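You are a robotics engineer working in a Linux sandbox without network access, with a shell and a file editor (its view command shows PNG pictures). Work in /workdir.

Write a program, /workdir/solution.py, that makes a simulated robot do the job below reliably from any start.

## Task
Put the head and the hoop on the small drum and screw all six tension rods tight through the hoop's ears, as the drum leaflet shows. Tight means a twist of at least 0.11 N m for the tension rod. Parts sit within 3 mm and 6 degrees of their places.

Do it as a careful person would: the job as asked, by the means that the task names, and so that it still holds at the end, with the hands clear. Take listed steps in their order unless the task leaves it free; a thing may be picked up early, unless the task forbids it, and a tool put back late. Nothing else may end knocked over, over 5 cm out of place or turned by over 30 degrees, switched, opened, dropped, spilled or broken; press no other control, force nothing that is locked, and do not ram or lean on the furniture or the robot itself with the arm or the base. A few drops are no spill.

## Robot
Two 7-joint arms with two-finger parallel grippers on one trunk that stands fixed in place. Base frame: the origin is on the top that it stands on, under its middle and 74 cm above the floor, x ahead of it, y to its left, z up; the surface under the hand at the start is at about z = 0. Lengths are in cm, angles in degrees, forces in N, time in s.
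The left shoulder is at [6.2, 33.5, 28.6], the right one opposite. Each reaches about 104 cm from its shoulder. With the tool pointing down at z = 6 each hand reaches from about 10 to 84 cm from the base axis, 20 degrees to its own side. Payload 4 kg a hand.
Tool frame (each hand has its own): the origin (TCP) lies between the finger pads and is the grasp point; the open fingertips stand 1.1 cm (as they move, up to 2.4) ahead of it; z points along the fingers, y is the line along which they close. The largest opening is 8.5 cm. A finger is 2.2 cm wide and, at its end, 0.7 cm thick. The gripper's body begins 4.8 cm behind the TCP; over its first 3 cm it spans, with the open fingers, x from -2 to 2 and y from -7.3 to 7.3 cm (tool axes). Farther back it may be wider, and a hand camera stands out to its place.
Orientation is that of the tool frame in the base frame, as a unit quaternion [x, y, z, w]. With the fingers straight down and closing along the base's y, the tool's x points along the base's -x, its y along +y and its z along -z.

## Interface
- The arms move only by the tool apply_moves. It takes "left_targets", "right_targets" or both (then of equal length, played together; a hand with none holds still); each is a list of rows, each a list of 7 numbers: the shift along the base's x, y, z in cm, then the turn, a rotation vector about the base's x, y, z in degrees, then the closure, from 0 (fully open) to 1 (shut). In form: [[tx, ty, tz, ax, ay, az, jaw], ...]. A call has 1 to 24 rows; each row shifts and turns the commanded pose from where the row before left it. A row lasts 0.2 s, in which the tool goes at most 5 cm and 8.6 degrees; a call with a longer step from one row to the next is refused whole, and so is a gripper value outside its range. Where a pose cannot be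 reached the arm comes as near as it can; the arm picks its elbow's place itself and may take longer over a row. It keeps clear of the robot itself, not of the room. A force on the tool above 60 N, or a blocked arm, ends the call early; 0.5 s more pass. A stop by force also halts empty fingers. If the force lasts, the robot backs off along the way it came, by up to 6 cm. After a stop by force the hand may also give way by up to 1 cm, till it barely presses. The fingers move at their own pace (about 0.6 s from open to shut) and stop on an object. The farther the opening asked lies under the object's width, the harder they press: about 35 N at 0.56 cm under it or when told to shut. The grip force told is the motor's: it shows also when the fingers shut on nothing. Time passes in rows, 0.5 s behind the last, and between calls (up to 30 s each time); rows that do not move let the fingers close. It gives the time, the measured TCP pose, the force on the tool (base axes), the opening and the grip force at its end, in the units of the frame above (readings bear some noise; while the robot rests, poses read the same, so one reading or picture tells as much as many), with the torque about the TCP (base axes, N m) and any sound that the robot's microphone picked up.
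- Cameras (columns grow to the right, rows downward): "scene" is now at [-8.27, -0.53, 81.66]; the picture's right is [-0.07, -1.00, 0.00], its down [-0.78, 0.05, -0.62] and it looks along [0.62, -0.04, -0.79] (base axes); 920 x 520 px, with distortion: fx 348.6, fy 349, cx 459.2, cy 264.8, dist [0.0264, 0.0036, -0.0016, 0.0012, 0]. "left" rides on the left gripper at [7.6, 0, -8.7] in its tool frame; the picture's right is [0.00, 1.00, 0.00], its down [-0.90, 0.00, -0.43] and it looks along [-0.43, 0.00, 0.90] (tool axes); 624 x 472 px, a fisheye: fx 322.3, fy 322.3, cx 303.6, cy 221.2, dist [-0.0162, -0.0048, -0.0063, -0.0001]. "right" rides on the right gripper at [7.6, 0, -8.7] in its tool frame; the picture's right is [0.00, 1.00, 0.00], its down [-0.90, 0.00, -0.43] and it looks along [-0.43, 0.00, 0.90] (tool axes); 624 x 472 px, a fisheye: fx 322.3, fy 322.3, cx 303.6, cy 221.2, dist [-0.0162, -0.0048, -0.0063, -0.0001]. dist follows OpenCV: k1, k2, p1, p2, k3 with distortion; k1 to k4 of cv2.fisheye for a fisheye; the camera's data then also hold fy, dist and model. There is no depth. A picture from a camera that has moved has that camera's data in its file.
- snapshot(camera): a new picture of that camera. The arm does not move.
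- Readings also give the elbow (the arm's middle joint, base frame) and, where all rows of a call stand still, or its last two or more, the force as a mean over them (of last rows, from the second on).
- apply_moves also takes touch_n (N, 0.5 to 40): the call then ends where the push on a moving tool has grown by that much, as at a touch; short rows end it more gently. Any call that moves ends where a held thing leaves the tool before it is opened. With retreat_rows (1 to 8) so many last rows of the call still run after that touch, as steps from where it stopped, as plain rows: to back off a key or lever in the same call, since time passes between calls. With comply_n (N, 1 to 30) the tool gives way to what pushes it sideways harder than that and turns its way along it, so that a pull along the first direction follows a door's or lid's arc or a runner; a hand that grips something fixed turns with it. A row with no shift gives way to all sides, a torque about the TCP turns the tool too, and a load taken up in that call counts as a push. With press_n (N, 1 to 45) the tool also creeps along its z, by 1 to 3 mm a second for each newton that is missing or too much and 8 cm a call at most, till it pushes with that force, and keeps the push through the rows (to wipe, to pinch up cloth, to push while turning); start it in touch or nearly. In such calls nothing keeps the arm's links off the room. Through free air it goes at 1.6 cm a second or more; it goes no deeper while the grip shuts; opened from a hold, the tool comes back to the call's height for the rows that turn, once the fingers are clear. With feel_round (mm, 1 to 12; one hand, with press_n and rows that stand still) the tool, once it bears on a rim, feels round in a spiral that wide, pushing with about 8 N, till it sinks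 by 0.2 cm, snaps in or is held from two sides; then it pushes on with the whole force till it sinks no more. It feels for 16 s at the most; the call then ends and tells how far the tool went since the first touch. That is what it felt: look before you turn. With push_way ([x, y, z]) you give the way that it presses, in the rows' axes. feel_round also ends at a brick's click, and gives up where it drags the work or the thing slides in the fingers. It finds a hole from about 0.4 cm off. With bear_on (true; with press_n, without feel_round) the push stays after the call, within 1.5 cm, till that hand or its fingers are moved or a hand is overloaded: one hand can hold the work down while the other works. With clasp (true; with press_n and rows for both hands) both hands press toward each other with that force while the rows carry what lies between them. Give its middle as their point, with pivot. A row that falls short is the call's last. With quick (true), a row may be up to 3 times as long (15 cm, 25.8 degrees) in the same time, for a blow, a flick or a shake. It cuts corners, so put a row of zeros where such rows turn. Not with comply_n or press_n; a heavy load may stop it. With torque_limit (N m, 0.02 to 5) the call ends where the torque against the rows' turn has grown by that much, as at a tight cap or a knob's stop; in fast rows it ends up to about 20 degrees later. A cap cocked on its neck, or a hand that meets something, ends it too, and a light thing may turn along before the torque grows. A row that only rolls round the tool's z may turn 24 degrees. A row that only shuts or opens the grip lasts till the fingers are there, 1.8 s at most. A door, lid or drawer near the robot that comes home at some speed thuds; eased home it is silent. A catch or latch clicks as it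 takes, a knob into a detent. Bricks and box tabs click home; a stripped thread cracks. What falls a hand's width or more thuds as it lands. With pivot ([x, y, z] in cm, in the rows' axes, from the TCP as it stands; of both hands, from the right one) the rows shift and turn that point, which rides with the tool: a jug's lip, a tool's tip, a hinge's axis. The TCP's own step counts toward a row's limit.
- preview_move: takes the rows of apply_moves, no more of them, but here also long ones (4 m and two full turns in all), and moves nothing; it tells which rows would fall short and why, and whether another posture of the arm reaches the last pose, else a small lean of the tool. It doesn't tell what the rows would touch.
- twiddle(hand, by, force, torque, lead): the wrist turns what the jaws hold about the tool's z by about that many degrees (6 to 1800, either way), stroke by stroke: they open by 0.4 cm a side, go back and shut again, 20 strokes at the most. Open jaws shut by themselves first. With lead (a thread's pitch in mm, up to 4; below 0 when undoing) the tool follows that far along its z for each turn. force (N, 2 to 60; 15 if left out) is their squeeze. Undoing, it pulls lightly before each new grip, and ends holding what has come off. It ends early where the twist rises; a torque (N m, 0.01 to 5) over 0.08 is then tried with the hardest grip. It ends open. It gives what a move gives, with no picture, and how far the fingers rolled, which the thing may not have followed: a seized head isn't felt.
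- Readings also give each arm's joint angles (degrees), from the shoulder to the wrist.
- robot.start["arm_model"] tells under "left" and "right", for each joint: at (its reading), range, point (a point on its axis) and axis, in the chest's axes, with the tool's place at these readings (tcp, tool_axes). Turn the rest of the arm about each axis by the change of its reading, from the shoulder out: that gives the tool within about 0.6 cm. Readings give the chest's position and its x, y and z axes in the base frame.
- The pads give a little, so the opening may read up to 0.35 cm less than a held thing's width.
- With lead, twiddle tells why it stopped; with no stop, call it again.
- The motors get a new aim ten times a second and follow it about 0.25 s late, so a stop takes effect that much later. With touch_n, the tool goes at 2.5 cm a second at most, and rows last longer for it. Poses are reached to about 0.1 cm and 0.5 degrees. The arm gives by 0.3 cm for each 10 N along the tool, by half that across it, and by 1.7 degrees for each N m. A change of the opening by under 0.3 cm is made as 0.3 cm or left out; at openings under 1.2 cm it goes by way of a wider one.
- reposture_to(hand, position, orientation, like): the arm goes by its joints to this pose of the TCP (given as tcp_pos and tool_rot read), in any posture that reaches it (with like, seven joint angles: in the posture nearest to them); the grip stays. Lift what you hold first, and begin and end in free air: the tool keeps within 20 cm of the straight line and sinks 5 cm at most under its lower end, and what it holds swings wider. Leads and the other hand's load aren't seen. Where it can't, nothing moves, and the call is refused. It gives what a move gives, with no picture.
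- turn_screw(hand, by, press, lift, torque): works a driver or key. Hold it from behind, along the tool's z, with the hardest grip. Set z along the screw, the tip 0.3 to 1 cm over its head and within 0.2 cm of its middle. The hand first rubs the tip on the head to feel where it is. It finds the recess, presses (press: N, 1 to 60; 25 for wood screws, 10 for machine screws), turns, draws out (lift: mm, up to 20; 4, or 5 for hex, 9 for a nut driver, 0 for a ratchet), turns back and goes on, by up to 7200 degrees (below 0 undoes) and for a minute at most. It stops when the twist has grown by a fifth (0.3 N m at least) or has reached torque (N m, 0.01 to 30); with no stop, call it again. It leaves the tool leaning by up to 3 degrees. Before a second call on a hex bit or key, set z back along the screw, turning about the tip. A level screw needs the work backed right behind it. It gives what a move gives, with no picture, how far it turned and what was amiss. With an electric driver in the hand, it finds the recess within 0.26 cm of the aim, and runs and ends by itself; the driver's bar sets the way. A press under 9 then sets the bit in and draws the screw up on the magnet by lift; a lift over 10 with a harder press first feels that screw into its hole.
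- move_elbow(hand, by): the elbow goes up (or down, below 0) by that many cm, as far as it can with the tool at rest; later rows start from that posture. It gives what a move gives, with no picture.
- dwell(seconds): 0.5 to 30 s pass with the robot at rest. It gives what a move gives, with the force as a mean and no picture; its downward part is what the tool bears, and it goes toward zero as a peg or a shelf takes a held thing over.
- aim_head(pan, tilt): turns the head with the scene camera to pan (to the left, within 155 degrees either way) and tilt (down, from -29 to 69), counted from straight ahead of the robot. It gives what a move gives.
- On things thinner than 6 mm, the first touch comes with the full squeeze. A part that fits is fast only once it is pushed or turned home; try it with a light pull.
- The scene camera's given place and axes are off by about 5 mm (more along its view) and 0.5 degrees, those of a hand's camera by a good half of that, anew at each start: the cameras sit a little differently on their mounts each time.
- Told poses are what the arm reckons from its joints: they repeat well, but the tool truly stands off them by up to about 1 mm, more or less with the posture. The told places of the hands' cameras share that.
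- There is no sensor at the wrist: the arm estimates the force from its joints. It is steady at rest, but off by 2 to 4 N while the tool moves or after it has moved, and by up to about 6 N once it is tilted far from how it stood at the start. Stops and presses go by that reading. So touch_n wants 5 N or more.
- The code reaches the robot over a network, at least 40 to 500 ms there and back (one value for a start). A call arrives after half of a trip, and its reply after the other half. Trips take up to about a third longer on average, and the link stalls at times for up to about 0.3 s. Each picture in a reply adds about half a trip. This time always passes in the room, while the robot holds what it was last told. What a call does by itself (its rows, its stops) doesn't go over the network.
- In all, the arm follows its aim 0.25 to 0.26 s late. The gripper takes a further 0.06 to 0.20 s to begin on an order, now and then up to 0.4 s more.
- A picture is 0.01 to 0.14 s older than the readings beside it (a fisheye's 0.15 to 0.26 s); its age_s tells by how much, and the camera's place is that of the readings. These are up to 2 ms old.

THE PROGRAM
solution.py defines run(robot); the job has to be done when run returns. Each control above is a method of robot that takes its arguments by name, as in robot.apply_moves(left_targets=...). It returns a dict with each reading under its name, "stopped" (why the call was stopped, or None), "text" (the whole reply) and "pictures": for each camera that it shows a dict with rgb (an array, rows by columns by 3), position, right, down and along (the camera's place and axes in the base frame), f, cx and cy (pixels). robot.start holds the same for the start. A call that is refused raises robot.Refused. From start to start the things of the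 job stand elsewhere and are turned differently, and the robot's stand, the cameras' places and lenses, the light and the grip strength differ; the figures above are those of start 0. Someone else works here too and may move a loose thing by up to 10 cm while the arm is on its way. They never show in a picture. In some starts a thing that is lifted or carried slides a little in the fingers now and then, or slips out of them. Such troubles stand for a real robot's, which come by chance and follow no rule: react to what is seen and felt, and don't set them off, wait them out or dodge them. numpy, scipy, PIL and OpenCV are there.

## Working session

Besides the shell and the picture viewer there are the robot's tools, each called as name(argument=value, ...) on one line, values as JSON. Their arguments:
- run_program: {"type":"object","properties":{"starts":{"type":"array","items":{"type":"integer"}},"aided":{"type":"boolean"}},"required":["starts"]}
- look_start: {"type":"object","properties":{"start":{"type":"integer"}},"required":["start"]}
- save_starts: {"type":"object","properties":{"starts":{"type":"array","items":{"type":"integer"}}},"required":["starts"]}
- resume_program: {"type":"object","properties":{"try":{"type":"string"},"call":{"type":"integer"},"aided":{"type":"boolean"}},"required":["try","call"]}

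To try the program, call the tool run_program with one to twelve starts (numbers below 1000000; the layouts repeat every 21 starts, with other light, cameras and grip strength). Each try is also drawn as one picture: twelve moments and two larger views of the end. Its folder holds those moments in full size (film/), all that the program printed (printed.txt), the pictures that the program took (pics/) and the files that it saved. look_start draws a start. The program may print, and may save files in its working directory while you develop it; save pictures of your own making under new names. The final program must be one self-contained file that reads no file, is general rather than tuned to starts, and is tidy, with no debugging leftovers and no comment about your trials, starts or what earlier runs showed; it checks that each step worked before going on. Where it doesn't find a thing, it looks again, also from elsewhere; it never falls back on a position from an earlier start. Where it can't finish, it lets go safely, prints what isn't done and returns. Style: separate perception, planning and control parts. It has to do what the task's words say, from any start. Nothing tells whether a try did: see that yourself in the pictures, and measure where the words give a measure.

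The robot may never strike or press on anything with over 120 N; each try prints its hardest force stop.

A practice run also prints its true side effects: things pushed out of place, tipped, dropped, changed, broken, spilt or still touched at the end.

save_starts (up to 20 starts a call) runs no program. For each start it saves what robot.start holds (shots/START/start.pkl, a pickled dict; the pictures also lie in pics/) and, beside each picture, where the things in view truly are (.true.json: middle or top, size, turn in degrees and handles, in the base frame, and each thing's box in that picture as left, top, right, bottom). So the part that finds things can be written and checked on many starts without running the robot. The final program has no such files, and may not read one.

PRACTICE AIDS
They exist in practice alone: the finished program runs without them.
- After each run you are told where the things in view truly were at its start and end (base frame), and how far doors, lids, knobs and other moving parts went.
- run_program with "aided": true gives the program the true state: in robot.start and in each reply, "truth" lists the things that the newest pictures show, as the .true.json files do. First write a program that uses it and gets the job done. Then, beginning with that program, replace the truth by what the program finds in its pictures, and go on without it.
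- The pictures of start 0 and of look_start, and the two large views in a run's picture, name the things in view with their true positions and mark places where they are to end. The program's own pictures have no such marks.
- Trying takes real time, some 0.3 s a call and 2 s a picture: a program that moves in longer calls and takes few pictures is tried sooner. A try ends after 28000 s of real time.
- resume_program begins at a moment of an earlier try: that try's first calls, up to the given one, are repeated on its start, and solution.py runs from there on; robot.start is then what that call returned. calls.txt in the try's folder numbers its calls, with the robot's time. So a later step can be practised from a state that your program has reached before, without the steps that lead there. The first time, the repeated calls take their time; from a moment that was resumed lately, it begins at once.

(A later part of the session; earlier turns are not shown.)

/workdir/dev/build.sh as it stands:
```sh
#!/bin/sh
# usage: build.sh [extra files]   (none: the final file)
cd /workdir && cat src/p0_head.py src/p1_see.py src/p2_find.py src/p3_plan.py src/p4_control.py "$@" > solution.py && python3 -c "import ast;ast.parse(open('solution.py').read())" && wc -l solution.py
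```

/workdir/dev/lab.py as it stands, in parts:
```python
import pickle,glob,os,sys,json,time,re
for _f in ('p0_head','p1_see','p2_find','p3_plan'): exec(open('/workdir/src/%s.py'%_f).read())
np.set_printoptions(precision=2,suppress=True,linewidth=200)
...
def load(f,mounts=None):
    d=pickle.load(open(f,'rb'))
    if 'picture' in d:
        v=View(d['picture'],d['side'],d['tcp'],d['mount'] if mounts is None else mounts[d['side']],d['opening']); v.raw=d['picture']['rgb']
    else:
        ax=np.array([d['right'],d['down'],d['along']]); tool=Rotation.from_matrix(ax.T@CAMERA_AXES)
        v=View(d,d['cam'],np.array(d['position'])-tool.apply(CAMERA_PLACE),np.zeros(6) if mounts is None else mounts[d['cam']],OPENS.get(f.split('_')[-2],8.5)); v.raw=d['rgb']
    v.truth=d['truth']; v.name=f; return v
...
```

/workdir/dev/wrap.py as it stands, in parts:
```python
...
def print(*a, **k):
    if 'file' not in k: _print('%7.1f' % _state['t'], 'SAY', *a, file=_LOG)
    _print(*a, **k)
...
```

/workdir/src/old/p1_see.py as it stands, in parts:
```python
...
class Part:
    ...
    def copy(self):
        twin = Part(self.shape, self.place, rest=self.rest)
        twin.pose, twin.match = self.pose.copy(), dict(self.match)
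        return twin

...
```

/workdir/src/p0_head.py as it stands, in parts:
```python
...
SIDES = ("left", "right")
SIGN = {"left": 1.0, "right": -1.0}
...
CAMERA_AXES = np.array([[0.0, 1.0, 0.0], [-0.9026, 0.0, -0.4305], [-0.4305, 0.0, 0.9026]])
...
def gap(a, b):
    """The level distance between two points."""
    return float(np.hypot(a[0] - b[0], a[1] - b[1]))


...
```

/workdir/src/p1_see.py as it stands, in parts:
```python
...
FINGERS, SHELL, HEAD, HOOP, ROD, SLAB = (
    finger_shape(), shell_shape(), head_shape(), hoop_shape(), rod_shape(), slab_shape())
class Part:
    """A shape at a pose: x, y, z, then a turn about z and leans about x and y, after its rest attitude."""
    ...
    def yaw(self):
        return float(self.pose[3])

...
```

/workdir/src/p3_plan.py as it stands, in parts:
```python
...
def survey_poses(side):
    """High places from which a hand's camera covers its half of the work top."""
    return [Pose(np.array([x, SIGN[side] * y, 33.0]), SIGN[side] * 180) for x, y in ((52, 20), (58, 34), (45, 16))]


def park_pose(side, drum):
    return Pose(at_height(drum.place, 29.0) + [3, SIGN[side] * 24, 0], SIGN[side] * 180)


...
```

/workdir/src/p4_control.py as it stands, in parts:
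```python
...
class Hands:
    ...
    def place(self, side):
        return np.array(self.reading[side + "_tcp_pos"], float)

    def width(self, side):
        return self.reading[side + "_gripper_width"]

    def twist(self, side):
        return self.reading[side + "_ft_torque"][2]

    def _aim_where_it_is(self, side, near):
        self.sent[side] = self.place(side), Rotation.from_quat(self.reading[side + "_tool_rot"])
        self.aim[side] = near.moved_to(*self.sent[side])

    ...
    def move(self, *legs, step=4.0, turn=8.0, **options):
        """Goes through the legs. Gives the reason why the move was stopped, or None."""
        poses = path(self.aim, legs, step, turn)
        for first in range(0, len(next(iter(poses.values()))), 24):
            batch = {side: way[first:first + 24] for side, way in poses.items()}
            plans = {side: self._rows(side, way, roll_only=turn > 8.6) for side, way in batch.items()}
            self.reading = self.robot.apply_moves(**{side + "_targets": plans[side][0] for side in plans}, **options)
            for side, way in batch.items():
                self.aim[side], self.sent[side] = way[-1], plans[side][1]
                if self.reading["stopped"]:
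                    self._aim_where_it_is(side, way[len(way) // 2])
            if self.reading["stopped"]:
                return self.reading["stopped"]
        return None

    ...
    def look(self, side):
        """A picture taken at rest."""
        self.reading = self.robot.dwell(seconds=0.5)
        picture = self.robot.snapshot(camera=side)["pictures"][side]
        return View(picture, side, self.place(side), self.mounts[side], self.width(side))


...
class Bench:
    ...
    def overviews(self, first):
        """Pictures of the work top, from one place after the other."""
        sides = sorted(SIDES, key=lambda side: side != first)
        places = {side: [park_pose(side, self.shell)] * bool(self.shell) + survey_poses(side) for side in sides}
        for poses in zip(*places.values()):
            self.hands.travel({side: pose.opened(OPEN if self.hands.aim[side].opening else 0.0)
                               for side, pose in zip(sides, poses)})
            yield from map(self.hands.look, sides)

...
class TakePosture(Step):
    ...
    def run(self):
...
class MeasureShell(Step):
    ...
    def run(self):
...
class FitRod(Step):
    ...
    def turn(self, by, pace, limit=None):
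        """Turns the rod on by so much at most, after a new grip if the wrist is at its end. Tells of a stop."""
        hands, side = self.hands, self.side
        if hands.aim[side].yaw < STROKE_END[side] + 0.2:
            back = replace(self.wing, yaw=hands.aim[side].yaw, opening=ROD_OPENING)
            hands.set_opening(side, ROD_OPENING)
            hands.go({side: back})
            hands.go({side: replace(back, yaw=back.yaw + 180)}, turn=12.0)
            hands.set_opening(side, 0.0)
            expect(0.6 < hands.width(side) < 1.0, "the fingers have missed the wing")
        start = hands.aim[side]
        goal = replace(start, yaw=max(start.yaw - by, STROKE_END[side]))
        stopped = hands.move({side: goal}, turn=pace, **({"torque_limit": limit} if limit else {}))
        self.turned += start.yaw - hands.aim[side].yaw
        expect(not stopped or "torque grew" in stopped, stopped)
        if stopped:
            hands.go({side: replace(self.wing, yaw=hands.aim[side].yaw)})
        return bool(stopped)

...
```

```bash
cd /workdir && python3 - <<'E'
s=open('src/p4_control.py').read()
s=s.replace("places = {side: [park_pose(side, self.shell)] * bool(self.shell) + survey_poses(side) for side in sides}","places = {side: ([park_pose(side, self.shell)] if self.shell else []) + survey_poses(side) for side in sides}")
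open('src/p4_control.py','w').write(s)
E
cat > dev/mock.py <<'E'
"""Exercises the control flow with a kinematic robot and stubbed perception; injects random troubles."""
import sys,os,pickle,random,glob,io,contextlib,traceback
os.chdir('/tmp'); src=''.join(open('/workdir/src/%s.py'%f).read() for f in ('p0_head','p1_see','p2_find','p3_plan','p4_control'))
open('/tmp/mock_src.py','w').write(src); exec(compile(src,'/tmp/mock_src.py','exec'))
START=pickle.load(open('/workdir/shots/0/start.pkl','rb')); P=0
def bad(k=1): return random.random()<P*k
def good(p):
    p=copy.copy(p); ok=not bad(); p.match={t:(40,40 if ok else 0) for g in p.shape.proof for t in g}; return p
def follow(view,guess,*a,**k):
    p=good(guess)
    if bad(): p.pose=p.pose+np.random.normal(0,1,6)*[.3,.3,.3,1,2,2]
    return p
def find_ring(view,shape,heights): return None if bad(5) else good(Part(shape,{id(SHELL):(50,-1.5,9.5),id(HEAD):(47,-27,5.2),id(HOOP):(47,random.choice([24,18]),3.1)}[id(shape)],30))
def find_racked_rods(view): return [] if bad(5) else [good(Part(ROD,(63.8,SIGN[view.side]*20,1.4)))]
def find_lying_rods(view,*a): return [] if bad(5) else [good(lying_rod(np.array([58,SIGN[view.side]*14,1.5]),random.uniform(0,360)))]
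def calibrate(s,f): return s[0][1],1.0
def grain_of(rgb,clear): return None
class Mock:
    class Refused(Exception): pass
    def __init__(s):
        s.start=START; s.pos={h:np.array(START[h+'_tcp_pos'],float) for h in SIDES}; s.rot={h:Rotation.from_quat(START[h+'_tool_rot']) for h in SIDES}; s.w={h:8.5 for h in SIDES}; s.turned=0; s.calls=0; s.yaw={h:0 for h in SIDES}
    def read(s,stopped=None):
        s.calls+=1; r=dict(stopped=stopped,text='',time_s=0)
        for h in SIDES: r.update({h+'_tcp_pos':s.pos[h].round(2).tolist(),h+'_tool_rot':s.rot[h].as_quat().tolist(),h+'_gripper_width':s.w[h],h+'_force':[0,0,0],h+'_ft_torque':[0,0,min(.6,max(0,s.turned-2160)*.5)]})
        return r
    def dwell(s,seconds): return s.read()
    def snapshot(s,camera):
        ax=CAMERA_AXES@s.rot[camera].as_matrix().T; d=dict(START['pictures'][camera]); d.update(right=ax[0],down=ax[1],along=ax[2],rgb=d['rgb'][:40,:40]); return dict(pictures={camera:d})
    def reposture_to(s,hand,position,orientation,like):
        if bad(3): raise s.Refused('no')
        s.pos[hand]=np.array(position); s.rot[hand]=Rotation.from_quat(orientation); s.yaw[hand]=SIGN[hand]*180; return s.read()
    def apply_moves(s,**k):
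        hs=[h for h in SIDES if h+'_targets' in k]; n=len(k[hs[0]+'_targets']); assert 1<=n<=24 and all(len(k[h+'_targets'])==n for h in hs)
        import json; json.dumps(k)
        for i in range(n):
            for h in hs:
                r=np.array(k[h+'_targets'][i]); assert np.linalg.norm(r[:3])<=5 and 0<=r[6]<=1,r
                a=np.linalg.norm(r[3:6]); assert a<=8.6 or (a<=24 and not r[:5].any()),r
                s.pos[h]=s.pos[h]+r[:3]; s.rot[h]=Rotation.from_rotvec(r[3:6],degrees=True)*s.rot[h]; s.yaw[h]+=r[5]
                assert -25<SIGN[h]*s.yaw[h]<310,(h,s.yaw[h]); assert s.pos[h][2]>1.5,s.pos[h]
                w=8.5*(1-r[6]); neardrum=gap(s.pos[h],(50,-1.5))<12
                if w<0.1 and s.w[h]>1: s.w[h]=0 if bad() else 0.35 if s.pos[h][2]<5 or 12<s.pos[h][2]<13 else 0.8
                elif w>0.1: s.w[h]=w
                if not neardrum: s.turned=0
                elif s.w[h]==0.8 and s.pos[h][2]<15.5:
                    s.turned-=r[5]
                    if 'torque_limit' in k and s.turned>2161: return s.read('the torque grew by the amount asked')
                if 'touch_n' in k and s.w[h]==0.8 and neardrum and s.pos[h][2]<14.0: s.pos[h][2]=14; return s.read('the force on the tool changed by as much as was asked')
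            if bad(0.01): return s.read('blocked')
            if 'touch_n' in k and bad(0.1): return s.read('the force on the tool changed by as much as was asked')
            if 'torque_limit' in k and bad(0.1): return s.read('the torque grew by the amount asked')
        return s.read()
from collections import Counter
C=Counter()
for seed in range(int(sys.argv[1])):
    random.seed(seed); np.random.seed(seed); P=0 if seed==0 else random.choice([.01,.03,.1]); m=Mock(); out=io.StringIO()
    try:
        with contextlib.redirect_stdout(out): run(m)
    except Exception: print(seed,out.getvalue()); traceback.print_exc(); break
    if seed==0: print('calls',m.calls,out.getvalue())
    C.update(l[:110] for l in out.getvalue().split('\n') if l)
    if any(w<1 for w in m.w.values()): C['ENDED SHUT']+=1
for k,v in C.most_common(int(sys.argv[2]) if len(sys.argv)>2 else 12): print(v,k)
E
time python3 dev/mock.py 20
```

```text
calls 614 
10 Trouble while finding the shell: the shell is not where it was seen
10 ENDED SHUT
5 Not done: screwing in rod 1
5 Not done: screwing in rod 2
3 Trouble while putting the head on: the head is not where it was seen
2 Trouble while screwing in rod 1: blocked
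2 Trouble while finding the shell: blocked
2 Not done: finding the shell
2 Trouble while putting the head on: the head has not come up with the hands
2 Trouble while screwing in rod 2: the fingers have missed the wing
2 Trouble while putting the hoop on: the hoop is not where it was seen
1 Trouble while screwing in rod 6: the fingers have missed the wing
real	0m5.886s
user	0m5.753s
sys	0m0.117s
```

```bash
cd /workdir && dev/build.sh dev/wrap.py
```

```text
1291 solution.py
```

run_program(starts=[0,4,9,11], aided=true)

```text
start 0: the program ran to its end; ended at 531 s after 304 calls; force stops 0; side effects: none; picture: runs/016_start0/film.png
truly, at the start (base frame, cm): drum head middle [47.0, -27.0, 4.5], turned 90.0 degrees; drum hoop middle [47.0, 24.0, 2.1], turned 90.0 degrees; tension rod middle [63.8, -16.5, 4.7], turned -180.0 degrees; tension rod middle [63.8, -23.0, 4.7], turned -180.0 degrees; tension rod middle [63.8, -29.5, 4.7], turned -180.0 degrees; tension rod middle [63.8, 13.5, 4.7], turned -180.0 degrees; tension rod middle [63.8, 20.0, 4.7], turned -180.0 degrees; tension rod middle [63.8, 26.5, 4.7], turned -180.0 degrees; drum leaflet middle [19.0, -2.2, 13.3], turned 84.0 degrees; small drum shell middle [50.0, -1.5, 5.3], turned 90.0 degrees; small drum tray middle [52.0, -1.5, 2.5], turned 90.0 degrees; reel deck zero button middle [59.2, -67.5, 15.4], slid to -0.0 (shut 0.0, open 0.2)
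truly, at the end (base frame, cm): drum head middle [50.0, -1.3, 9.0], turned 88.0 degrees; drum hoop middle [50.0, -1.3, 10.1], turned 88.0 degrees; tension rod middle [49.7, -10.6, 9.6], turned 89.0 degrees; tension rod middle [63.8, -23.0, 4.7], turned -180.0 degrees; tension rod middle [63.8, -29.5, 4.7], turned -180.0 degrees; tension rod middle [50.2, 8.0, 9.6], turned -91.0 degrees; tension rod middle [63.8, 20.0, 4.7], turned -180.0 degrees; tension rod middle [63.8, 26.5, 4.7], turned -180.0 degrees; small drum shell middle [50.0, -1.3, 5.3], turned 89.0 degrees; small drum tray middle [52.0, -1.5, 2.5], turned 90.0 degrees; drum leaflet middle [19.0, -2.2, 13.3], turned 84.0 degrees; reel deck zero button middle [59.2, -67.5, 15.4], slid to -0.0 (shut 0.0, open 0.2)
truly, parts that move: reel deck zero button slides from 0 (shut) to 2 (open) mm: -0 at the start, -0 to -0 on the way, -0 at the end; reel deck stop button slides from 0 (shut) to 2 (open) mm: -0 at the start, -0 to -0 on the way, -0 at the end; reel deck play button slides from 0 (shut) to 2 (open) mm: -0 at the start, -0 to -0 on the way, -0 at the end; reel deck wind button slides from 0 (shut) to 2 (open) mm: -0 at the start, -0 to -0 on the way, -0 at the end; reel deck rewind button slides from 0 (shut) to 2 (open) mm: -0 at the start, -0 to -0 on the way, -0 at the end
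Trouble while screwing in rod 3: the rod is not where it was seen
Not done: screwing in rod 3

start 4: the program ran to its end; ended at 1312 s after 726 calls; force stops 0; side effects: none; picture: runs/016_start4/film.png
truly, at the start (base frame, cm): drum head middle [42.0, -32.0, 4.5], turned 90.0 degrees; drum hoop middle [42.0, 19.0, 2.1], turned 90.0 degrees; tension rod middle [58.8, -21.5, 4.7], turned -180.0 degrees; tension rod middle [58.8, -28.0, 4.7], turned -180.0 degrees; tension rod middle [58.8, -34.5, 4.7], turned -180.0 degrees; tension rod middle [58.8, 8.5, 4.7], turned -180.0 degrees; tension rod middle [58.8, 15.0, 4.7], turned -180.0 degrees; tension rod middle [58.8, 21.5, 4.7], turned -180.0 degrees; drum leaflet middle [18.4, -3.0, 13.3], turned 92.0 degrees; small drum shell middle [45.0, -6.5, 5.3], turned 90.0 degrees; small drum tray middle [47.0, -6.5, 2.5], turned 90.0 degrees
truly, at the end (base frame, cm): drum head middle [44.7, -6.5, 9.0], turned 87.0 degrees; drum hoop middle [44.6, -6.5, 10.1], turned 87.0 degrees; tension rod middle [44.1, -15.8, 9.6], turned 86.0 degrees; tension rod middle [36.3, -10.7, 9.6], turned 89.0 degrees; tension rod middle [52.4, -11.7, 9.6], turned 88.0 degrees; tension rod middle [45.3, 2.7, 9.6], turned -94.0 degrees; tension rod middle [53.0, -2.4, 9.6], turned -94.0 degrees; tension rod middle [36.9, -1.4, 9.6], turned -94.0 degrees; small drum shell middle [44.7, -6.6, 5.3], turned 86.0 degrees; small drum tray middle [47.0, -6.5, 2.5], turned 90.0 degrees; drum leaflet middle [18.4, -3.0, 13.3], turned 92.0 degrees; reel deck zero button middle [54.2, -72.5, 15.4], slid to -0.0 (shut 0.0, open 0.2)
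truly, parts that move: reel deck zero button slides from 0 (shut) to 2 (open) mm: -0 at the start, -0 to -0 on the way, -0 at the end; reel deck stop button slides from 0 (shut) to 2 (open) mm: -0 at the start, -0 to -0 on the way, -0 at the end; reel deck play button slides from 0 (shut) to 2 (open) mm: -0 at the start, -0 to -0 on the way, -0 at the end; reel deck wind button slides from 0 (shut) to 2 (open) mm: -0 at the start, -0 to -0 on the way, -0 at the end; reel deck rewind button slides from 0 (shut) to 2 (open) mm: -0 at the start, -0 to -0 on the way, -0 at the end
Trouble while putting the hoop on: the hoop has slipped
Trouble while putting the hoop on: the hoop has slipped

start 9: the program ran to its end; ended at 1193 s after 686 calls; force stops 0; side effects: none; picture: runs/016_start9/film.png
truly, at the start (base frame, cm): drum head middle [47.0, -27.0, 4.5], turned 90.0 degrees; drum hoop middle [47.0, 24.0, 2.1], turned 90.0 degrees; tension rod middle [63.8, -16.5, 4.7], turned -180.0 degrees; tension rod middle [63.8, -23.0, 4.7], turned -180.0 degrees; tension rod middle [63.8, -29.5, 4.7], turned -180.0 degrees; tension rod middle [63.8, 13.5, 4.7], turned -180.0 degrees; tension rod middle [63.8, 20.0, 4.7], turned -180.0 degrees; tension rod middle [63.8, 26.5, 4.7], turned -180.0 degrees; small drum shell middle [50.0, -1.5, 5.3], turned 90.0 degrees; small drum tray middle [52.0, -1.5, 2.5], turned 90.0 degrees; drum leaflet middle [20.7, -2.3, 13.3], turned 94.0 degrees
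truly, at the end (base frame, cm): drum head middle [50.0, -1.1, 9.0], turned 84.0 degrees; drum hoop middle [50.0, -1.1, 10.1], turned 85.0 degrees; tension rod middle [49.1, -10.4, 9.6], turned 86.0 degrees; tension rod middle [41.5, -5.0, 9.6], turned 84.0 degrees; tension rod middle [57.6, -6.6, 9.6], turned 86.0 degrees; tension rod middle [50.9, 8.1, 9.6], turned -95.0 degrees; tension rod middle [58.4, 2.7, 9.6], turned -88.0 degrees; tension rod middle [42.4, 4.2, 9.6], turned -94.0 degrees; small drum shell middle [50.0, -1.2, 5.3], turned 85.0 degrees; small drum tray middle [52.0, -1.5, 2.5], turned 90.0 degrees; drum leaflet middle [20.7, -2.3, 13.3], turned 94.0 degrees; reel deck zero button middle [59.2, -67.5, 15.4], slid to -0.0 (shut 0.0, open 0.2)
truly, parts that move: reel deck zero button slides from 0 (shut) to 2 (open) mm: -0 at the start, -0 to -0 on the way, -0 at the end; reel deck stop button slides from 0 (shut) to 2 (open) mm: -0 at the start, -0 to -0 on the way, -0 at the end; reel deck play button slides from 0 (shut) to 2 (open) mm: -0 at the start, -0 to -0 on the way, -0 at the end; reel deck wind button slides from 0 (shut) to 2 (open) mm: -0 at the start, -0 to -0 on the way, -0 at the end; reel deck rewind button slides from 0 (shut) to 2 (open) mm: -0 at the start, -0 to -0 on the way, -0 at the end

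start 11: the program ran to its end; ended at 544 s after 310 calls; force stops 0; side effects: none; picture: runs/016_start11/film.png
truly, at the start (base frame, cm): drum head middle [47.0, -27.0, 4.5], turned 90.0 degrees; drum hoop middle [47.0, 24.0, 2.1], turned 90.0 degrees; tension rod middle [63.8, -16.5, 4.7], turned -180.0 degrees; tension rod middle [63.8, -23.0, 4.7], turned -180.0 degrees; tension rod middle [63.8, -29.5, 4.7], turned -180.0 degrees; tension rod middle [63.8, 13.5, 4.7], turned -180.0 degrees; tension rod middle [63.8, 20.0, 4.7], turned -180.0 degrees; tension rod middle [63.8, 26.5, 4.7], turned -180.0 degrees; small drum shell middle [50.0, -1.5, 5.3], turned 90.0 degrees; small drum tray middle [52.0, -1.5, 2.5], turned 90.0 degrees; drum leaflet middle [21.1, -5.2, 13.3], turned 92.0 degrees; reel deck zero button middle [59.2, -67.5, 15.4], slid to -0.0 (shut 0.0, open 0.2); reel deck stop button middle [63.4, -67.5, 15.4], slid to -0.0 (shut 0.0, open 0.2)
truly, at the end (base frame, cm): drum head middle [50.0, -1.4, 9.0], turned 88.0 degrees; drum hoop middle [49.9, -1.5, 10.1], turned 89.0 degrees; tension rod middle [49.8, -10.7, 9.6], turned 90.0 degrees; tension rod middle [63.8, -23.0, 4.7], turned -180.0 degrees; tension rod middle [63.8, -29.5, 4.7], turned -180.0 degrees; tension rod middle [50.2, 7.9, 9.6], turned -91.0 degrees; tension rod middle [63.8, 20.0, 4.7], turned -180.0 degrees; tension rod middle [63.8, 26.5, 4.7], turned -180.0 degrees; small drum shell middle [50.0, -1.4, 5.3], turned 89.0 degrees; small drum tray middle [52.0, -1.5, 2.5], turned 90.0 degrees; drum leaflet middle [21.1, -5.2, 13.3], turned 92.0 degrees; reel deck zero button middle [59.2, -67.5, 15.4], slid to -0.0 (shut 0.0, open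 0.2)
truly, parts that move: reel deck zero button slides from 0 (shut) to 2 (open) mm: -0 at the start, -0 to -0 on the way, -0 at the end; reel deck stop button slides from 0 (shut) to 2 (open) mm: -0 at the start, -0 to -0 on the way, -0 at the end; reel deck play button slides from 0 (shut) to 2 (open) mm: -0 at the start, -0 to -0 on the way, -0 at the end; reel deck wind button slides from 0 (shut) to 2 (open) mm: -0 at the start, -0 to -0 on the way, -0 at the end; reel deck rewind button slides from 0 (shut) to 2 (open) mm: -0 at the start, -0 to -0 on the way, -0 at the end
Trouble while putting the hoop on: the hoop has slipped
Trouble while screwing in rod 3: the rod is not where it was seen
Not done: screwing in rod 3
```

```bash
cd /workdir; grep -E "FIT|CAL|SAY|TEXT" runs/016_start0/log.txt | grep -v fingers | cut -c5-210 | sed -n '8,200p'; grep -h TEXT runs/016_*/log.txt | sort | uniq -c | head
```

```text
TEXT ["left joints allow a turn about the tool's z of: [130.0, -280.0]"]
FIT follow 0.5s 4 shell [ 50.14  -1.47   9.41 -29.81   0.06  -0.16] bore 108/108 lug 106/108 rim 230/233 tube 73/104 ERR [ 0.15  0.03 -0.14] yaw 0.2 tilt 0
TEXT ["left joints allow a turn about the tool's z of: [240.0, -210.0]"]
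TEXT ["right joints allow a turn about the tool's z of: [70.0, -340.0]"]
FIT follow 0.5s 5 shell [ 50.11  -1.53   9.58 -30.35  -0.05   0.14] bore 90/90 lug 89/95 rim 227/233 tube 60/97 ERR [ 0.1  -0.04  0.03] yaw -0.4 tilt 0
TEXT ["right joints allow a turn about the tool's z of: [160.0, -240.0]"]
FIT follow 0.4s 6 shell [ 50.07  -1.41   9.6  -30.35   0.01  -0.14] bore 108/108 lug 101/108 rim 231/233 tube 68/90 ERR [0.08 0.09 0.05] yaw -0.3 tilt 0
TEXT ["right joints allow a turn about the tool's z of: [290.0, -130.0]"]
FIT follow 0.5s 7 shell [ 49.94  -1.47   9.61 -30.36   0.2    0.12] bore 108/108 lug 105/108 rim 230/233 tube 74/104 ERR [-0.07  0.05  0.06] yaw -0.4 tilt 0
TEXT ["right joints allow a turn about the tool's z of: [180.0, -230.0]"]
CAL [ 50.03  -1.44   9.5  -29.93   0.     0.  ] misfit 0.69 6 {'left': array([ 0.02,  0.12, -0.08, -0.12, -0.23, -0.18]), 'right': array([ 0.1 , -0.03,  0.11,  0.06, -0.04,  0.41])} ERR [ 0.03  0.06 -0.05] 
TEXT ["left joints allow a turn about the tool's z of: [240.0, -210.0]", "right joints allow a turn about the tool's z of: [180.0, -230.0]"]
FIT find_ring 0.1s 8 head [ 47.06 -26.97   5.18   0.     0.     0.  ] ring 117/133 spot 39/39 ERR [ 0.06  0.03 -0.02] yaw 0.0 tilt 0
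TEXT ["left joints allow a turn about the tool's z of: [170.0, -260.0]", "right joints allow a turn about the tool's z of: [340.0, -130.0]"]
FIT follow 0.3s 9 head [ 47.06 -26.91   5.17   0.     0.12   0.11] ring 96/99 spot 39/39 ERR [ 0.06  0.09 -0.03] yaw 0.0 tilt 0
FIT follow 0.3s 10 head [ 46.99 -27.02   5.22   0.     0.25  -0.  ] ring 100/100 spot 39/39 ERR [-0.01 -0.02  0.02] yaw 0.0 tilt 0
TEXT ["left joints allow a turn about the tool's z of: [170.0, -260.0]", "right joints allow a turn about the tool's z of: [340.0, -130.0]"]
TEXT ["left joints allow a turn about the tool's z of: [170.0, -260.0]", "right joints allow a turn about the tool's z of: [340.0, -130.0]"]
TEXT ["left joints allow a turn about the tool's z of: [170.0, -260.0]", "right joints allow a turn about the tool's z of: [340.0, -130.0]"]
TEXT ["left joints allow a turn about the tool's z of: [170.0, -260.0]", "right joints allow a turn about the tool's z of: [340.0, -130.0]"]
TEXT ["left joints allow a turn about the tool's z of: [170.0, -250.0]", "right joints allow a turn about the tool's z of: [340.0, -140.0]"]
FIT follow 0.4s 11 head [ 47.11 -26.79  14.38   0.    -0.63   0.01] ring 59/60 spot 29/29 ERR [ 0.11  0.1  -0.02] yaw 0.0 tilt 0
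FIT follow 0.4s 12 head [ 47.04 -26.96  14.41   0.     0.07  -0.07] ring 61/61 spot 29/29 ERR [ 0.04 -0.05  0.01] yaw 0.0 tilt 0
TEXT ["left joints allow a turn about the tool's z of: [160.0, -280.0]", "right joints allow a turn about the tool's z of: [310.0, -150.0]"]
FIT follow 0.5s 13 head [50.12 -9.27 14.42  0.   -0.47 -0.13] ring 58/61 spot 29/29 ERR [0.02 0.13 0.02] yaw 0.0 tilt 0
FIT follow 0.4s 14 head [50.11 -9.43 14.44  0.    0.22 -0.26] ring 61/61 spot 29/29 ERR [ 0.01 -0.03  0.04] yaw 0.0 tilt 0
FIT follow 0.1s 13 shell [ 50.03  -1.36   9.5  -29.93   0.     0.  ] rim 24/24 ERR [ 0.03  0.14 -0.05] yaw 0.1 tilt 0
TEXT ["left joints allow a turn about the tool's z of: [160.0, -290.0]", "right joints allow a turn about the tool's z of: [300.0, -160.0]"]
FIT follow 0.4s 15 head [50.04 -1.27 14.39  0.   -0.18 -0.13] ring 61/61 spot 29/29 ERR [ 0.05  0.13 -0.01] yaw 0.0 tilt 0
FIT follow 0.4s 16 head [50.02 -1.43 14.46  0.    0.56 -0.21] ring 60/61 spot 29/29 ERR [ 0.02 -0.03  0.06] yaw 0.0 tilt 0
TEXT ["left joints allow a turn about the tool's z of: [160.0, -290.0]", "right joints allow a turn about the tool's z of: [300.0, -160.0]"]
TEXT ["left joints allow a turn about the tool's z of: [160.0, -290.0]", "right joints allow a turn about the tool's z of: [300.0, -160.0]"]
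TEXT ["left joints allow a turn about the tool's z of: [160.0, -300.0]", "right joints allow a turn about the tool's z of: [300.0, -160.0]"]
TEXT ["left joints allow a turn about the tool's z of: [160.0, -270.0]", "right joints allow a turn about the tool's z of: [280.0, -160.0]"]
TEXT ["right joints allow a turn about the tool's z of: [220.0, -230.0]"]
TEXT ["left joints allow a turn about the tool's z of: [190.0, -240.0]"]
FIT follow 0.2s 17 head [50.02 -1.39  9.75  0.    0.1  -0.05] ring 132/133 spot 39/39 ERR [0.02 0.12 0.05] yaw 0.0 tilt 0
FIT follow 0.1s 17 shell [ 50.02  -1.4    9.5  -29.88   0.     0.  ] bore 92/94 lug 82/83 tube 58/67 ERR [ 0.02  0.1  -0.05] yaw 0.1 tilt 0
TEXT ["left joints allow a turn about the tool's z of: [240.0, -210.0]", "right joints allow a turn about the tool's z of: [220.0, -230.0]"]
FIT find_ring 0.3s 18 hoop [47.   24.08  3.1  30.14  0.    0.  ] ear 62/62 eye 89/89 flange 54/54 top 207/259 ERR [ 0.    0.08 -0.05] yaw 0.1 tilt 0
TEXT ["left joints allow a turn about the tool's z of: [160.0, -320.0]"]
FIT follow 0.1s 19 hoop [46.97 24.11  3.13 30.09 -0.08  0.09] ear 61/61 eye 86/87 flange 22/22 top 247/259 ERR [-0.03  0.11 -0.02] yaw 0.1 tilt 0
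TEXT ["left joints allow a turn about the tool's z of: [170.0, -320.0]"]
FIT follow 0.1s 20 hoop [47.01 24.11  3.1  30.13  0.19 -0.03] ear 39/39 eye 54/54 flange 40/40 top 168/192 ERR [ 0.01  0.11 -0.05] yaw 0.1 tilt 0
TEXT ["left joints allow a turn about the tool's z of: [170.0, -320.0]"]
TEXT ['left_mean force: [0.18, -1.47, 0.91]', 'right_mean force: [0.33, -0.21, -0.02]', "left joints allow a turn about the tool's z of: [170.0, -320.0]"]
TEXT ["left joints allow a turn about the tool's z of: [180.0, -330.0]"]
FIT follow 0.2s 21 hoop [47.09 24.16 15.1  30.28  0.3   0.27] ear 21/24 eye 21/37 flange 28/28 top 114/134 ERR [ 0.09  0.06 -0.05] yaw 0.3 tilt 0
TEXT ["left joints allow a turn about the tool's z of: [180.0, -270.0]"]
FIT follow 0.1s 22 hoop [49.97 -1.31 15.01 29.95 -0.83 -0.31] ear 20/25 eye 24/36 flange 24/28 top 94/134 ERR [ 0.08  0.18 -0.04] yaw -0.1 tilt 1
FIT follow 0.0s 22 head [50.01 -1.36  9.7   0.    0.    0.  ] ring 35/35 spot 39/39 ERR [0.01 0.14 0.  ] yaw 0.0 tilt 0
TEXT ["left joints allow a turn about the tool's z of: [180.0, -270.0]"]
FIT follow 0.2s 23 hoop [49.99 -1.38 12.55 30.07  0.45  0.19] ear 23/25 eye 26/37 flange 26/29 top 86/135 ERR [ 0.08  0.13 -0.  ] yaw 0.1 tilt 1
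FIT follow 0.0s 23 head [50.03 -1.35  9.7   0.    0.    0.  ] ring 11/12 spot 39/39 ERR [0.03 0.15 0.  ] yaw 0.0 tilt 0
TEXT ["left joints allow a turn about the tool's z of: [180.0, -270.0]"]
TEXT ["left joints allow a turn about the tool's z of: [180.0, -270.0]"]
TEXT ['left_mean force: [-0.93, -0.49, 0.07]', 'right_mean force: [0.39, -0.15, -0.08]', "left joints allow a turn about the tool's z of: [180.0, -270.0]"]
TEXT ["left joints allow a turn about the tool's z of: [180.0, -270.0]"]
TEXT ["left joints allow a turn about the tool's z of: [190.0, -240.0]"]
FIT follow 0.2s 24 hoop [ 49.97  -1.37  11.15 -29.91   0.15  -0.06] ear 62/62 eye 84/84 flange 18/18 top 246/259 ERR [-0.03  0.14 -0.  ] yaw 0.1 tilt 0
FIT follow 0.0s 24 head [50.03 -1.35  9.7   0.    0.    0.  ] spot 39/39 ERR [0.03 0.15 0.  ] yaw 0.0 tilt 0
TEXT ["left joints allow a turn about the tool's z of: [240.0, -210.0]", "right joints allow a turn about the tool's z of: [220.0, -230.0]"]
FIT find_racked_rods 0.7s 25 rod [63.83 20.12  1.4  -1.58  0.    0.  ] collar 5/6 end 24/32 facet 26/26 wing 32/35 ERR [ 0.03  0.12 -0.05] yaw -1.6 tilt 0
FIT find_racked_rods 0.7s 25 rod [63.84 26.61  1.4   1.67  0.    0.  ] collar 8/8 end 27/32 facet 26/26 wing 26/35 ERR [ 0.04  0.11 -0.05] yaw 1.7 tilt 0
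FIT find_racked_rods 0.7s 25 rod [63.81 13.67  1.4   0.86  0.    0.  ] collar 9/10 end 20/32 facet 26/26 wing 18/35 ERR [ 0.01  0.17 -0.05] yaw 0.9 tilt 0
TEXT ["left joints allow a turn about the tool's z of: [230.0, -190.0]"]
FIT upright_rod 0.5s 26 rod [63.8  13.62  1.4  -0.19  0.    0.  ] collar 11/12 end 26/32 facet 26/26 wing 67/71 ERR [ 0.    0.12 -0.05] yaw -0.2 tilt 0
TEXT ["left joints allow a turn about the tool's z of: [220.0, -180.0]"]
TEXT ["left joints allow a turn about the tool's z of: [220.0, -180.0]"]
TEXT ['left_mean force: [0.37, -0.3, 1.35]', 'right_mean force: [0.38, -0.2, -0.23]', "left joints allow a turn about the tool's z of: [220.0, -180.0]"]
TEXT ["left joints allow a turn about the tool's z of: [220.0, -180.0]"]
TEXT ["left joints allow a turn about the tool's z of: [320.0, -100.0]"]
FIT find_held_rod 0.2s 27 rod [55.99 12.25 14.57  0.   -0.63  0.24] collar 15/15 end 24/32 facet 2/26 shank 20/24 wing 8/15 ERR [ 0.01 -0.02  0.02] yaw -90.0 tilt 0
FIT follow 0.1s 27 hoop [ 49.97  -1.42  11.1  -29.96   0.     0.  ] ear 22/22 eye 36/36 flange 22/22 top 32/45 ERR [-0.03  0.08 -0.05] yaw 0.0 tilt 0
FIT follow 0.0s 27 shell [ 49.99  -1.42   9.5  -30.13   0.     0.  ] bore 25/32 lug 19/26 tube 23/43 ERR [-0.01  0.08 -0.05] yaw -0.1 tilt 0
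TEXT ["left joints allow a turn about the tool's z of: [340.0, -100.0]"]
TEXT ["left joints allow a turn about the tool's z of: [340.0, -100.0]"]
FIT find_held_rod 0.0s 28 rod [50.01  7.9   9.93  0.    0.    0.  ] collar 16/16 end 27/32 facet 3/26 shank 18/25 wing 9/16 ERR [ 0.01 -0.01 -0.12] yaw -90.0 tilt 0
FIT follow 0.0s 28 hoop [ 49.98  -1.42  11.1  -29.99   0.     0.  ] ear 31/33 eye 46/46 flange 32/39 top 26/43 ERR [-0.02  0.08 -0.05] yaw 0.0 tilt 0
TEXT ["left joints allow a turn about the tool's z of: [340.0, -100.0]"]
TEXT ["left joints allow a turn about the tool's z of: [340.0, -100.0]"]
TEXT ["left joints allow a turn about the tool's z of: [150.0, -300.0]"]
TEXT ['left_mean force: [0.2, -1.96, -0.43]', 'right_mean force: [0.48, -0.24, -0.17]', "left joints allow a turn about the tool's z of: [150.0, -300.0]"]
TEXT ["left joints allow a turn about the tool's z of: [150.0, -300.0]"]
TEXT ["left joints allow a turn about the tool's z of: [330.0, -120.0]"]
TEXT ['left_mean force: [-0.68, 0.63, 0.74]', 'right_mean force: [0.49, -0.28, -0.16]', "left joints allow a turn about the tool's z of: [330.0, -120.0]"]
TEXT ["left joints allow a turn about the tool's z of: [150.0, -300.0]"]
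TEXT ['left_mean force: [-0.69, -0.47, -0.47]', 'right_mean force: [0.48, -0.32, -0.15]', "left joints allow a turn about the tool's z of: [150.0, -300.0]"]
TEXT ['left_mean force: [-0.42, -0.61, 1.16]', 'right_mean force: [0.48, -0.34, -0.16]', "left joints allow a turn about the tool's z of: [150.0, -300.0]"]
TEXT ["left joints allow a turn about the tool's z of: [330.0, -120.0]"]
TEXT ['left_mean force: [-1.02, -1.32, -0.08]', 'right_mean force: [0.4, -0.27, -0.19]', "left joints allow a turn about the tool's z of: [330.0, -120.0]"]
TEXT ["left joints allow a turn about the tool's z of: [150.0, -300.0]"]
TEXT ['left_mean force: [-0.06, -0.34, 0.46]', 'right_mean force: [0.42, -0.21, -0.25]', "left joints allow a turn about the tool's z of: [150.0, -300.0]"]
TEXT ['left_mean force: [-0.21, -0.29, 0.93]', 'right_mean force: [0.42, -0.22, -0.25]', "left joints allow a turn about the tool's z of: [150.0, -300.0]"]
TEXT ["left joints allow a turn about the tool's z of: [330.0, -120.0]"]
TEXT ['left_mean force: [-0.64, 0.09, 0.43]', 'right_mean force: [0.37, -0.19, -0.24]', "left joints allow a turn about the tool's z of: [330.0, -120.0]"]
TEXT ["left joints allow a turn about the tool's z of: [150.0, -300.0]"]
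TEXT ['left_mean force: [1.29, 0.78, -0.42]', 'right_mean force: [0.34, -0.18, -0.24]', "left joints allow a turn about the tool's z of: [150.0, -300.0]"]
TEXT ['left_mean force: [1.35, 0.78, -0.45]', 'right_mean force: [0.34, -0.2, -0.24]', "left joints allow a turn about the tool's z of: [150.0, -300.0]"]
TEXT ["left joints allow a turn about the tool's z of: [330.0, -120.0]"]
TEXT ['left_mean force: [-0.72, 0.42, 0.46]', 'right_mean force: [0.35, -0.2, -0.29]', "left joints allow a turn about the tool's z of: [330.0, -120.0]"]
TEXT ["left joints allow a turn about the tool's z of: [150.0, -300.0]"]
TEXT ['left_mean force: [-0.09, -0.08, -1.28]', 'right_mean force: [0.33, -0.23, -0.36]', "left joints allow a turn about the tool's z of: [150.0, -300.0]"]
TEXT ['left_mean force: [-0.86, 0.54, -0.76]', 'right_mean force: [0.3, -0.19, -0.38]', "left joints allow a turn about the tool's z of: [150.0, -300.0]"]
TEXT ["left joints allow a turn about the tool's z of: [330.0, -120.0]"]
TEXT ['left_mean force: [0.24, 0.84, -0.69]', 'right_mean force: [0.36, -0.12, -0.38]', "left joints allow a turn about the tool's z of: [330.0, -120.0]"]
TEXT ["left joints allow a turn about the tool's z of: [150.0, -300.0]"]
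TEXT ['left_mean force: [0.12, -0.61, -0.16]', 'right_mean force: [0.36, -0.11, -0.32]', "left joints allow a turn about the tool's z of: [150.0, -300.0]"]
TEXT ['left_mean force: [-0.11, 0.0, 0.25]', 'right_mean force: [0.36, -0.12, -0.33]', "left joints allow a turn about the tool's z of: [150.0, -300.0]"]
TEXT ["left joints allow a turn about the tool's z of: [330.0, -120.0]"]
TEXT ['left_mean force: [0.38, -0.33, 0.59]', 'right_mean force: [0.37, -0.13, -0.29]', "left joints allow a turn about the tool's z of: [330.0, -120.0]"]
TEXT ["left joints allow a turn about the tool's z of: [150.0, -300.0]"]
TEXT ['left_mean force: [0.49, 1.0, -0.39]', 'right_mean force: [0.3, -0.11, -0.35]', "left joints allow a turn about the tool's z of: [150.0, -300.0]"]
TEXT ['left_mean force: [0.34, 0.72, -0.04]', 'right_mean force: [0.28, -0.09, -0.36]', "left joints allow a turn about the tool's z of: [150.0, -300.0]"]
TEXT ["left joints allow a turn about the tool's z of: [330.0, -120.0]"]
TEXT ['left_mean force: [-0.65, -0.2, 0.12]', 'right_mean force: [0.26, -0.06, -0.39]', "left joints allow a turn about the tool's z of: [330.0, -120.0]"]
TEXT ["left joints allow a turn about the tool's z of: [150.0, -300.0]"]
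TEXT ['left_mean force: [0.0, -0.19, -0.85]', 'right_mean force: [0.25, -0.08, -0.41]', "left joints allow a turn about the tool's z of: [150.0, -300.0]"]
TEXT ['left_mean force: [-0.29, -0.22, -0.22]', 'right_mean force: [0.23, -0.11, -0.42]', "left joints allow a turn about the tool's z of: [150.0, -300.0]"]
TEXT ["left joints allow a turn about the tool's z of: [330.0, -120.0]"]
TEXT ['left_mean force: [0.0, -0.44, 0.41]', 'right_mean force: [0.26, -0.11, -0.45]', "left joints allow a turn about the tool's z of: [330.0, -120.0]"]
TEXT ["left joints allow a turn about the tool's z of: [150.0, -300.0]"]
TEXT ['left_mean force: [0.13, 0.35, 0.22]', 'right_mean force: [0.24, -0.12, -0.48]', "left joints allow a turn about the tool's z of: [150.0, -300.0]"]
TEXT ['left_mean force: [0.65, 0.13, 0.55]', 'right_mean force: [0.24, -0.1, -0.48]', "left joints allow a turn about the tool's z of: [150.0, -300.0]"]
TEXT ["left joints allow a turn about the tool's z of: [330.0, -120.0]"]
TEXT ['left_mean force: [-0.77, 0.52, -0.4]', 'right_mean force: [0.19, -0.15, -0.47]', "left joints allow a turn about the tool's z of: [330.0, -120.0]"]
TEXT ["left joints allow a turn about the tool's z of: [150.0, -300.0]"]
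TEXT ['left_mean force: [1.64, -0.93, -0.26]', 'right_mean force: [0.21, -0.21, -0.49]', "left joints allow a turn about the tool's z of: [150.0, -300.0]"]
TEXT ['left_mean force: [0.53, -0.52, 0.58]', 'right_mean force: [0.22, -0.23, -0.49]', "left joints allow a turn about the tool's z of: [150.0, -300.0]"]
TEXT ["left joints allow a turn about the tool's z of: [330.0, -120.0]"]
TEXT ['left_mean force: [0.75, -0.44, 0.59]', 'right_mean force: [0.25, -0.29, -0.48]', "left joints allow a turn about the tool's z of: [330.0, -120.0]"]
TEXT ["left joints allow a turn about the tool's z of: [150.0, -300.0]"]
TEXT ['left_mean force: [-0.57, 1.54, 0.46]', 'right_mean force: [0.21, -0.29, -0.48]', "left joints allow a turn about the tool's z of: [150.0, -300.0]"]
TEXT ['left_mean force: [-0.16, 0.98, 0.4]', 'right_mean force: [0.23, -0.27, -0.48]', "left joints allow a turn about the tool's z of: [150.0, -300.0]"]
TEXT ["left joints allow a turn about the tool's z of: [330.0, -120.0]"]
TEXT ['left_mean force: [0.15, -1.66, -1.91]', 'right_mean force: [0.24, -0.29, -0.47]', "left joints allow a turn about the tool's z of: [330.0, -120.0]"]
TEXT ["left joints allow a turn about the tool's z of: [190.0, -260.0]"]
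TEXT ["left joints allow a turn about the tool's z of: [190.0, -260.0]"]
TEXT ["left joints allow a turn about the tool's z of: [190.0, -260.0]"]
TEXT ["left joints allow a turn about the tool's z of: [180.0, -260.0]"]
TEXT ["left joints allow a turn about the tool's z of: [180.0, -260.0]"]
TEXT ["left joints allow a turn about the tool's z of: [180.0, -260.0]"]
TEXT ["left joints allow a turn about the tool's z of: [180.0, -260.0]"]
TEXT ["left joints allow a turn about the tool's z of: [180.0, -260.0]"]
TEXT ["left joints allow a turn about the tool's z of: [180.0, -260.0]"]
TEXT ["left joints allow a turn about the tool's z of: [180.0, -260.0]"]
TEXT ["left joints allow a turn about the tool's z of: [170.0, -280.0]"]
TEXT ["left joints allow a turn about the tool's z of: [170.0, -280.0]"]
TEXT ["left joints allow a turn about the tool's z of: [170.0, -280.0]"]
TEXT ["left joints allow a turn about the tool's z of: [170.0, -280.0]"]
TEXT ["left joints allow a turn about the tool's z of: [160.0, -280.0]"]
TEXT ["left joints allow a turn about the tool's z of: [160.0, -280.0]"]
TEXT ["left joints allow a turn about the tool's z of: [160.0, -280.0]"]
TEXT ["left joints allow a turn about the tool's z of: [160.0, -280.0]"]
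TEXT ["left joints allow a turn about the tool's z of: [160.0, -280.0]"]
TEXT ["left joints allow a turn about the tool's z of: [160.0, -280.0]"]
TEXT ["left joints allow a turn about the tool's z of: [160.0, -280.0]"]
TEXT ["left joints allow a turn about the tool's z of: [160.0, -280.0]"]
TEXT ["left joints allow a turn about the tool's z of: [160.0, -280.0]"]
TEXT ["left joints allow a turn about the tool's z of: [160.0, -280.0]"]
TEXT ["left joints allow a turn about the tool's z of: [160.0, -280.0]"]
TEXT ["left joints allow a turn about the tool's z of: [160.0, -280.0]"]
TEXT ["left joints allow a turn about the tool's z of: [160.0, -280.0]"]
TEXT ["left joints allow a turn about the tool's z of: [160.0, -280.0]"]
TEXT ['left_mean force: [0.82, 0.31, -1.39]', 'right_mean force: [0.23, -0.37, -0.55]', "left joints allow a turn about the tool's z of: [160.0, -280.0]"]
TEXT ["left joints allow a turn about the tool's z of: [160.0, -280.0]"]
TEXT ["left joints allow a turn about the tool's z of: [240.0, -210.0]", "right joints allow a turn about the tool's z of: [180.0, -230.0]"]
FIT find_racked_rods 0.3s 29 rod [ 63.88 -29.47   1.4   -1.67   0.     0.  ] collar 6/7 end 23/32 facet 26/26 wing 28/35 ERR [ 0.08  0.03 -0.05] yaw -1.7 tilt 0
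FIT find_racked_rods 0.3s 29 rod [ 63.81 -16.54   1.4   -0.84   0.     0.  ] collar 10/11 end 23/32 facet 26/26 wing 19/35 ERR [ 0.01 -0.04 -0.05] yaw -0.8 tilt 0
TEXT ["right joints allow a turn about the tool's z of: [190.0, -230.0]"]
FIT upright_rod 0.5s 30 rod [ 63.85 -16.47   1.4   -0.4    0.     0.  ] collar 9/13 end 31/32 facet 26/26 wing 69/71 ERR [ 0.05  0.03 -0.05] yaw -0.4 tilt 0
TEXT ["right joints allow a turn about the tool's z of: [190.0, -220.0]"]
TEXT ["right joints allow a turn about the tool's z of: [190.0, -220.0]"]
TEXT ['left_mean force: [-0.88, -1.31, -0.38]', 'right_mean force: [0.47, -1.22, 1.47]', "right joints allow a turn about the tool's z of: [190.0, -220.0]"]
TEXT ["right joints allow a turn about the tool's z of: [180.0, -220.0]"]
TEXT ["right joints allow a turn about the tool's z of: [120.0, -350.0]"]
FIT find_held_rod 0.0s 31 rod [ 43.89 -15.17  14.63   0.     0.     0.  ] collar 11/17 end 24/32 facet 9/26 shank 12/25 wing 11/16 ERR [ 0.03 -0.06  0.08] yaw -90.0 tilt 1
FIT follow 0.1s 31 hoop [ 50.02  -1.35  11.1  -30.75   0.     0.  ] ear 21/22 eye 36/36 flange 21/22 top 21/50 ERR [ 0.02 -0.05 -0.05] yaw 0.3 tilt 0
FIT follow 0.0s 31 shell [ 50.03  -1.38   9.5  -30.86   0.     0.  ] bore 33/33 lug 20/28 tube 20/44 ERR [ 0.03 -0.08 -0.05] yaw 0.1 tilt 0
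TEXT ["right joints allow a turn about the tool's z of: [110.0, -340.0]"]
TEXT ["right joints allow a turn about the tool's z of: [110.0, -340.0]"]
FIT find_held_rod 0.0s 32 rod [ 49.83 -10.55  10.12   0.     0.     0.  ] collar 5/17 end 28/32 facet 15/26 shank 15/25 wing 10/16 ERR [ 0.06 -0.04  0.07] yaw -90.0 tilt 1
FIT follow 0.0s 32 hoop [ 50.02  -1.32  11.1  -30.7    0.     0.  ] ear 33/33 eye 48/48 flange 31/42 top 41/66 ERR [ 0.02 -0.02 -0.05] yaw 0.3 tilt 0
TEXT ["right joints allow a turn about the tool's z of: [110.0, -340.0]"]
TEXT ["right joints allow a turn about the tool's z of: [110.0, -340.0]"]
TEXT ["right joints allow a turn about the tool's z of: [90.0, -360.0]"]
TEXT ['left_mean force: [-0.87, -1.26, -0.37]', 'right_mean force: [-0.63, -1.02, 0.45]', "right joints allow a turn about the tool's z of: [90.0, -360.0]"]
TEXT ["right joints allow a turn about the tool's z of: [90.0, -360.0]"]
TEXT ["right joints allow a turn about the tool's z of: [270.0, -180.0]"]
TEXT ['left_mean force: [-0.9, -1.26, -0.41]', 'right_mean force: [0.62, -1.9, -0.81]', "right joints allow a turn about the tool's z of: [270.0, -180.0]"]
TEXT ["right joints allow a turn about the tool's z of: [90.0, -360.0]"]
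TEXT ['left_mean force: [-0.89, -1.24, -0.39]', 'right_mean force: [0.75, -0.87, -0.76]', "right joints allow a turn about the tool's z of: [90.0, -360.0]"]
TEXT ['left_mean force: [-0.9, -1.25, -0.39]', 'right_mean force: [0.92, -0.66, -0.74]', "right joints allow a turn about the tool's z of: [90.0, -360.0]"]
     12     TEXT ["left joints allow a turn about the tool's z of: [130.0, -270.0]"]
      3     TEXT ["left joints allow a turn about the tool's z of: [130.0, -280.0]"]
     12     TEXT ["left joints allow a turn about the tool's z of: [140.0, -270.0]"]
      1     TEXT ["left joints allow a turn about the tool's z of: [140.0, -280.0]"]
      1     TEXT ["left joints allow a turn about the tool's z of: [150.0, -240.0]"]
      9     TEXT ["left joints allow a turn about the tool's z of: [150.0, -250.0]"]
     15     TEXT ["left joints allow a turn about the tool's z of: [150.0, -260.0]"]
     36     TEXT ["left joints allow a turn about the tool's z of: [150.0, -300.0]"]
      4     TEXT ["left joints allow a turn about the tool's z of: [160.0, -250.0]"]
      8     TEXT ["left joints allow a turn about the tool's z of: [160.0, -260.0]"]
```

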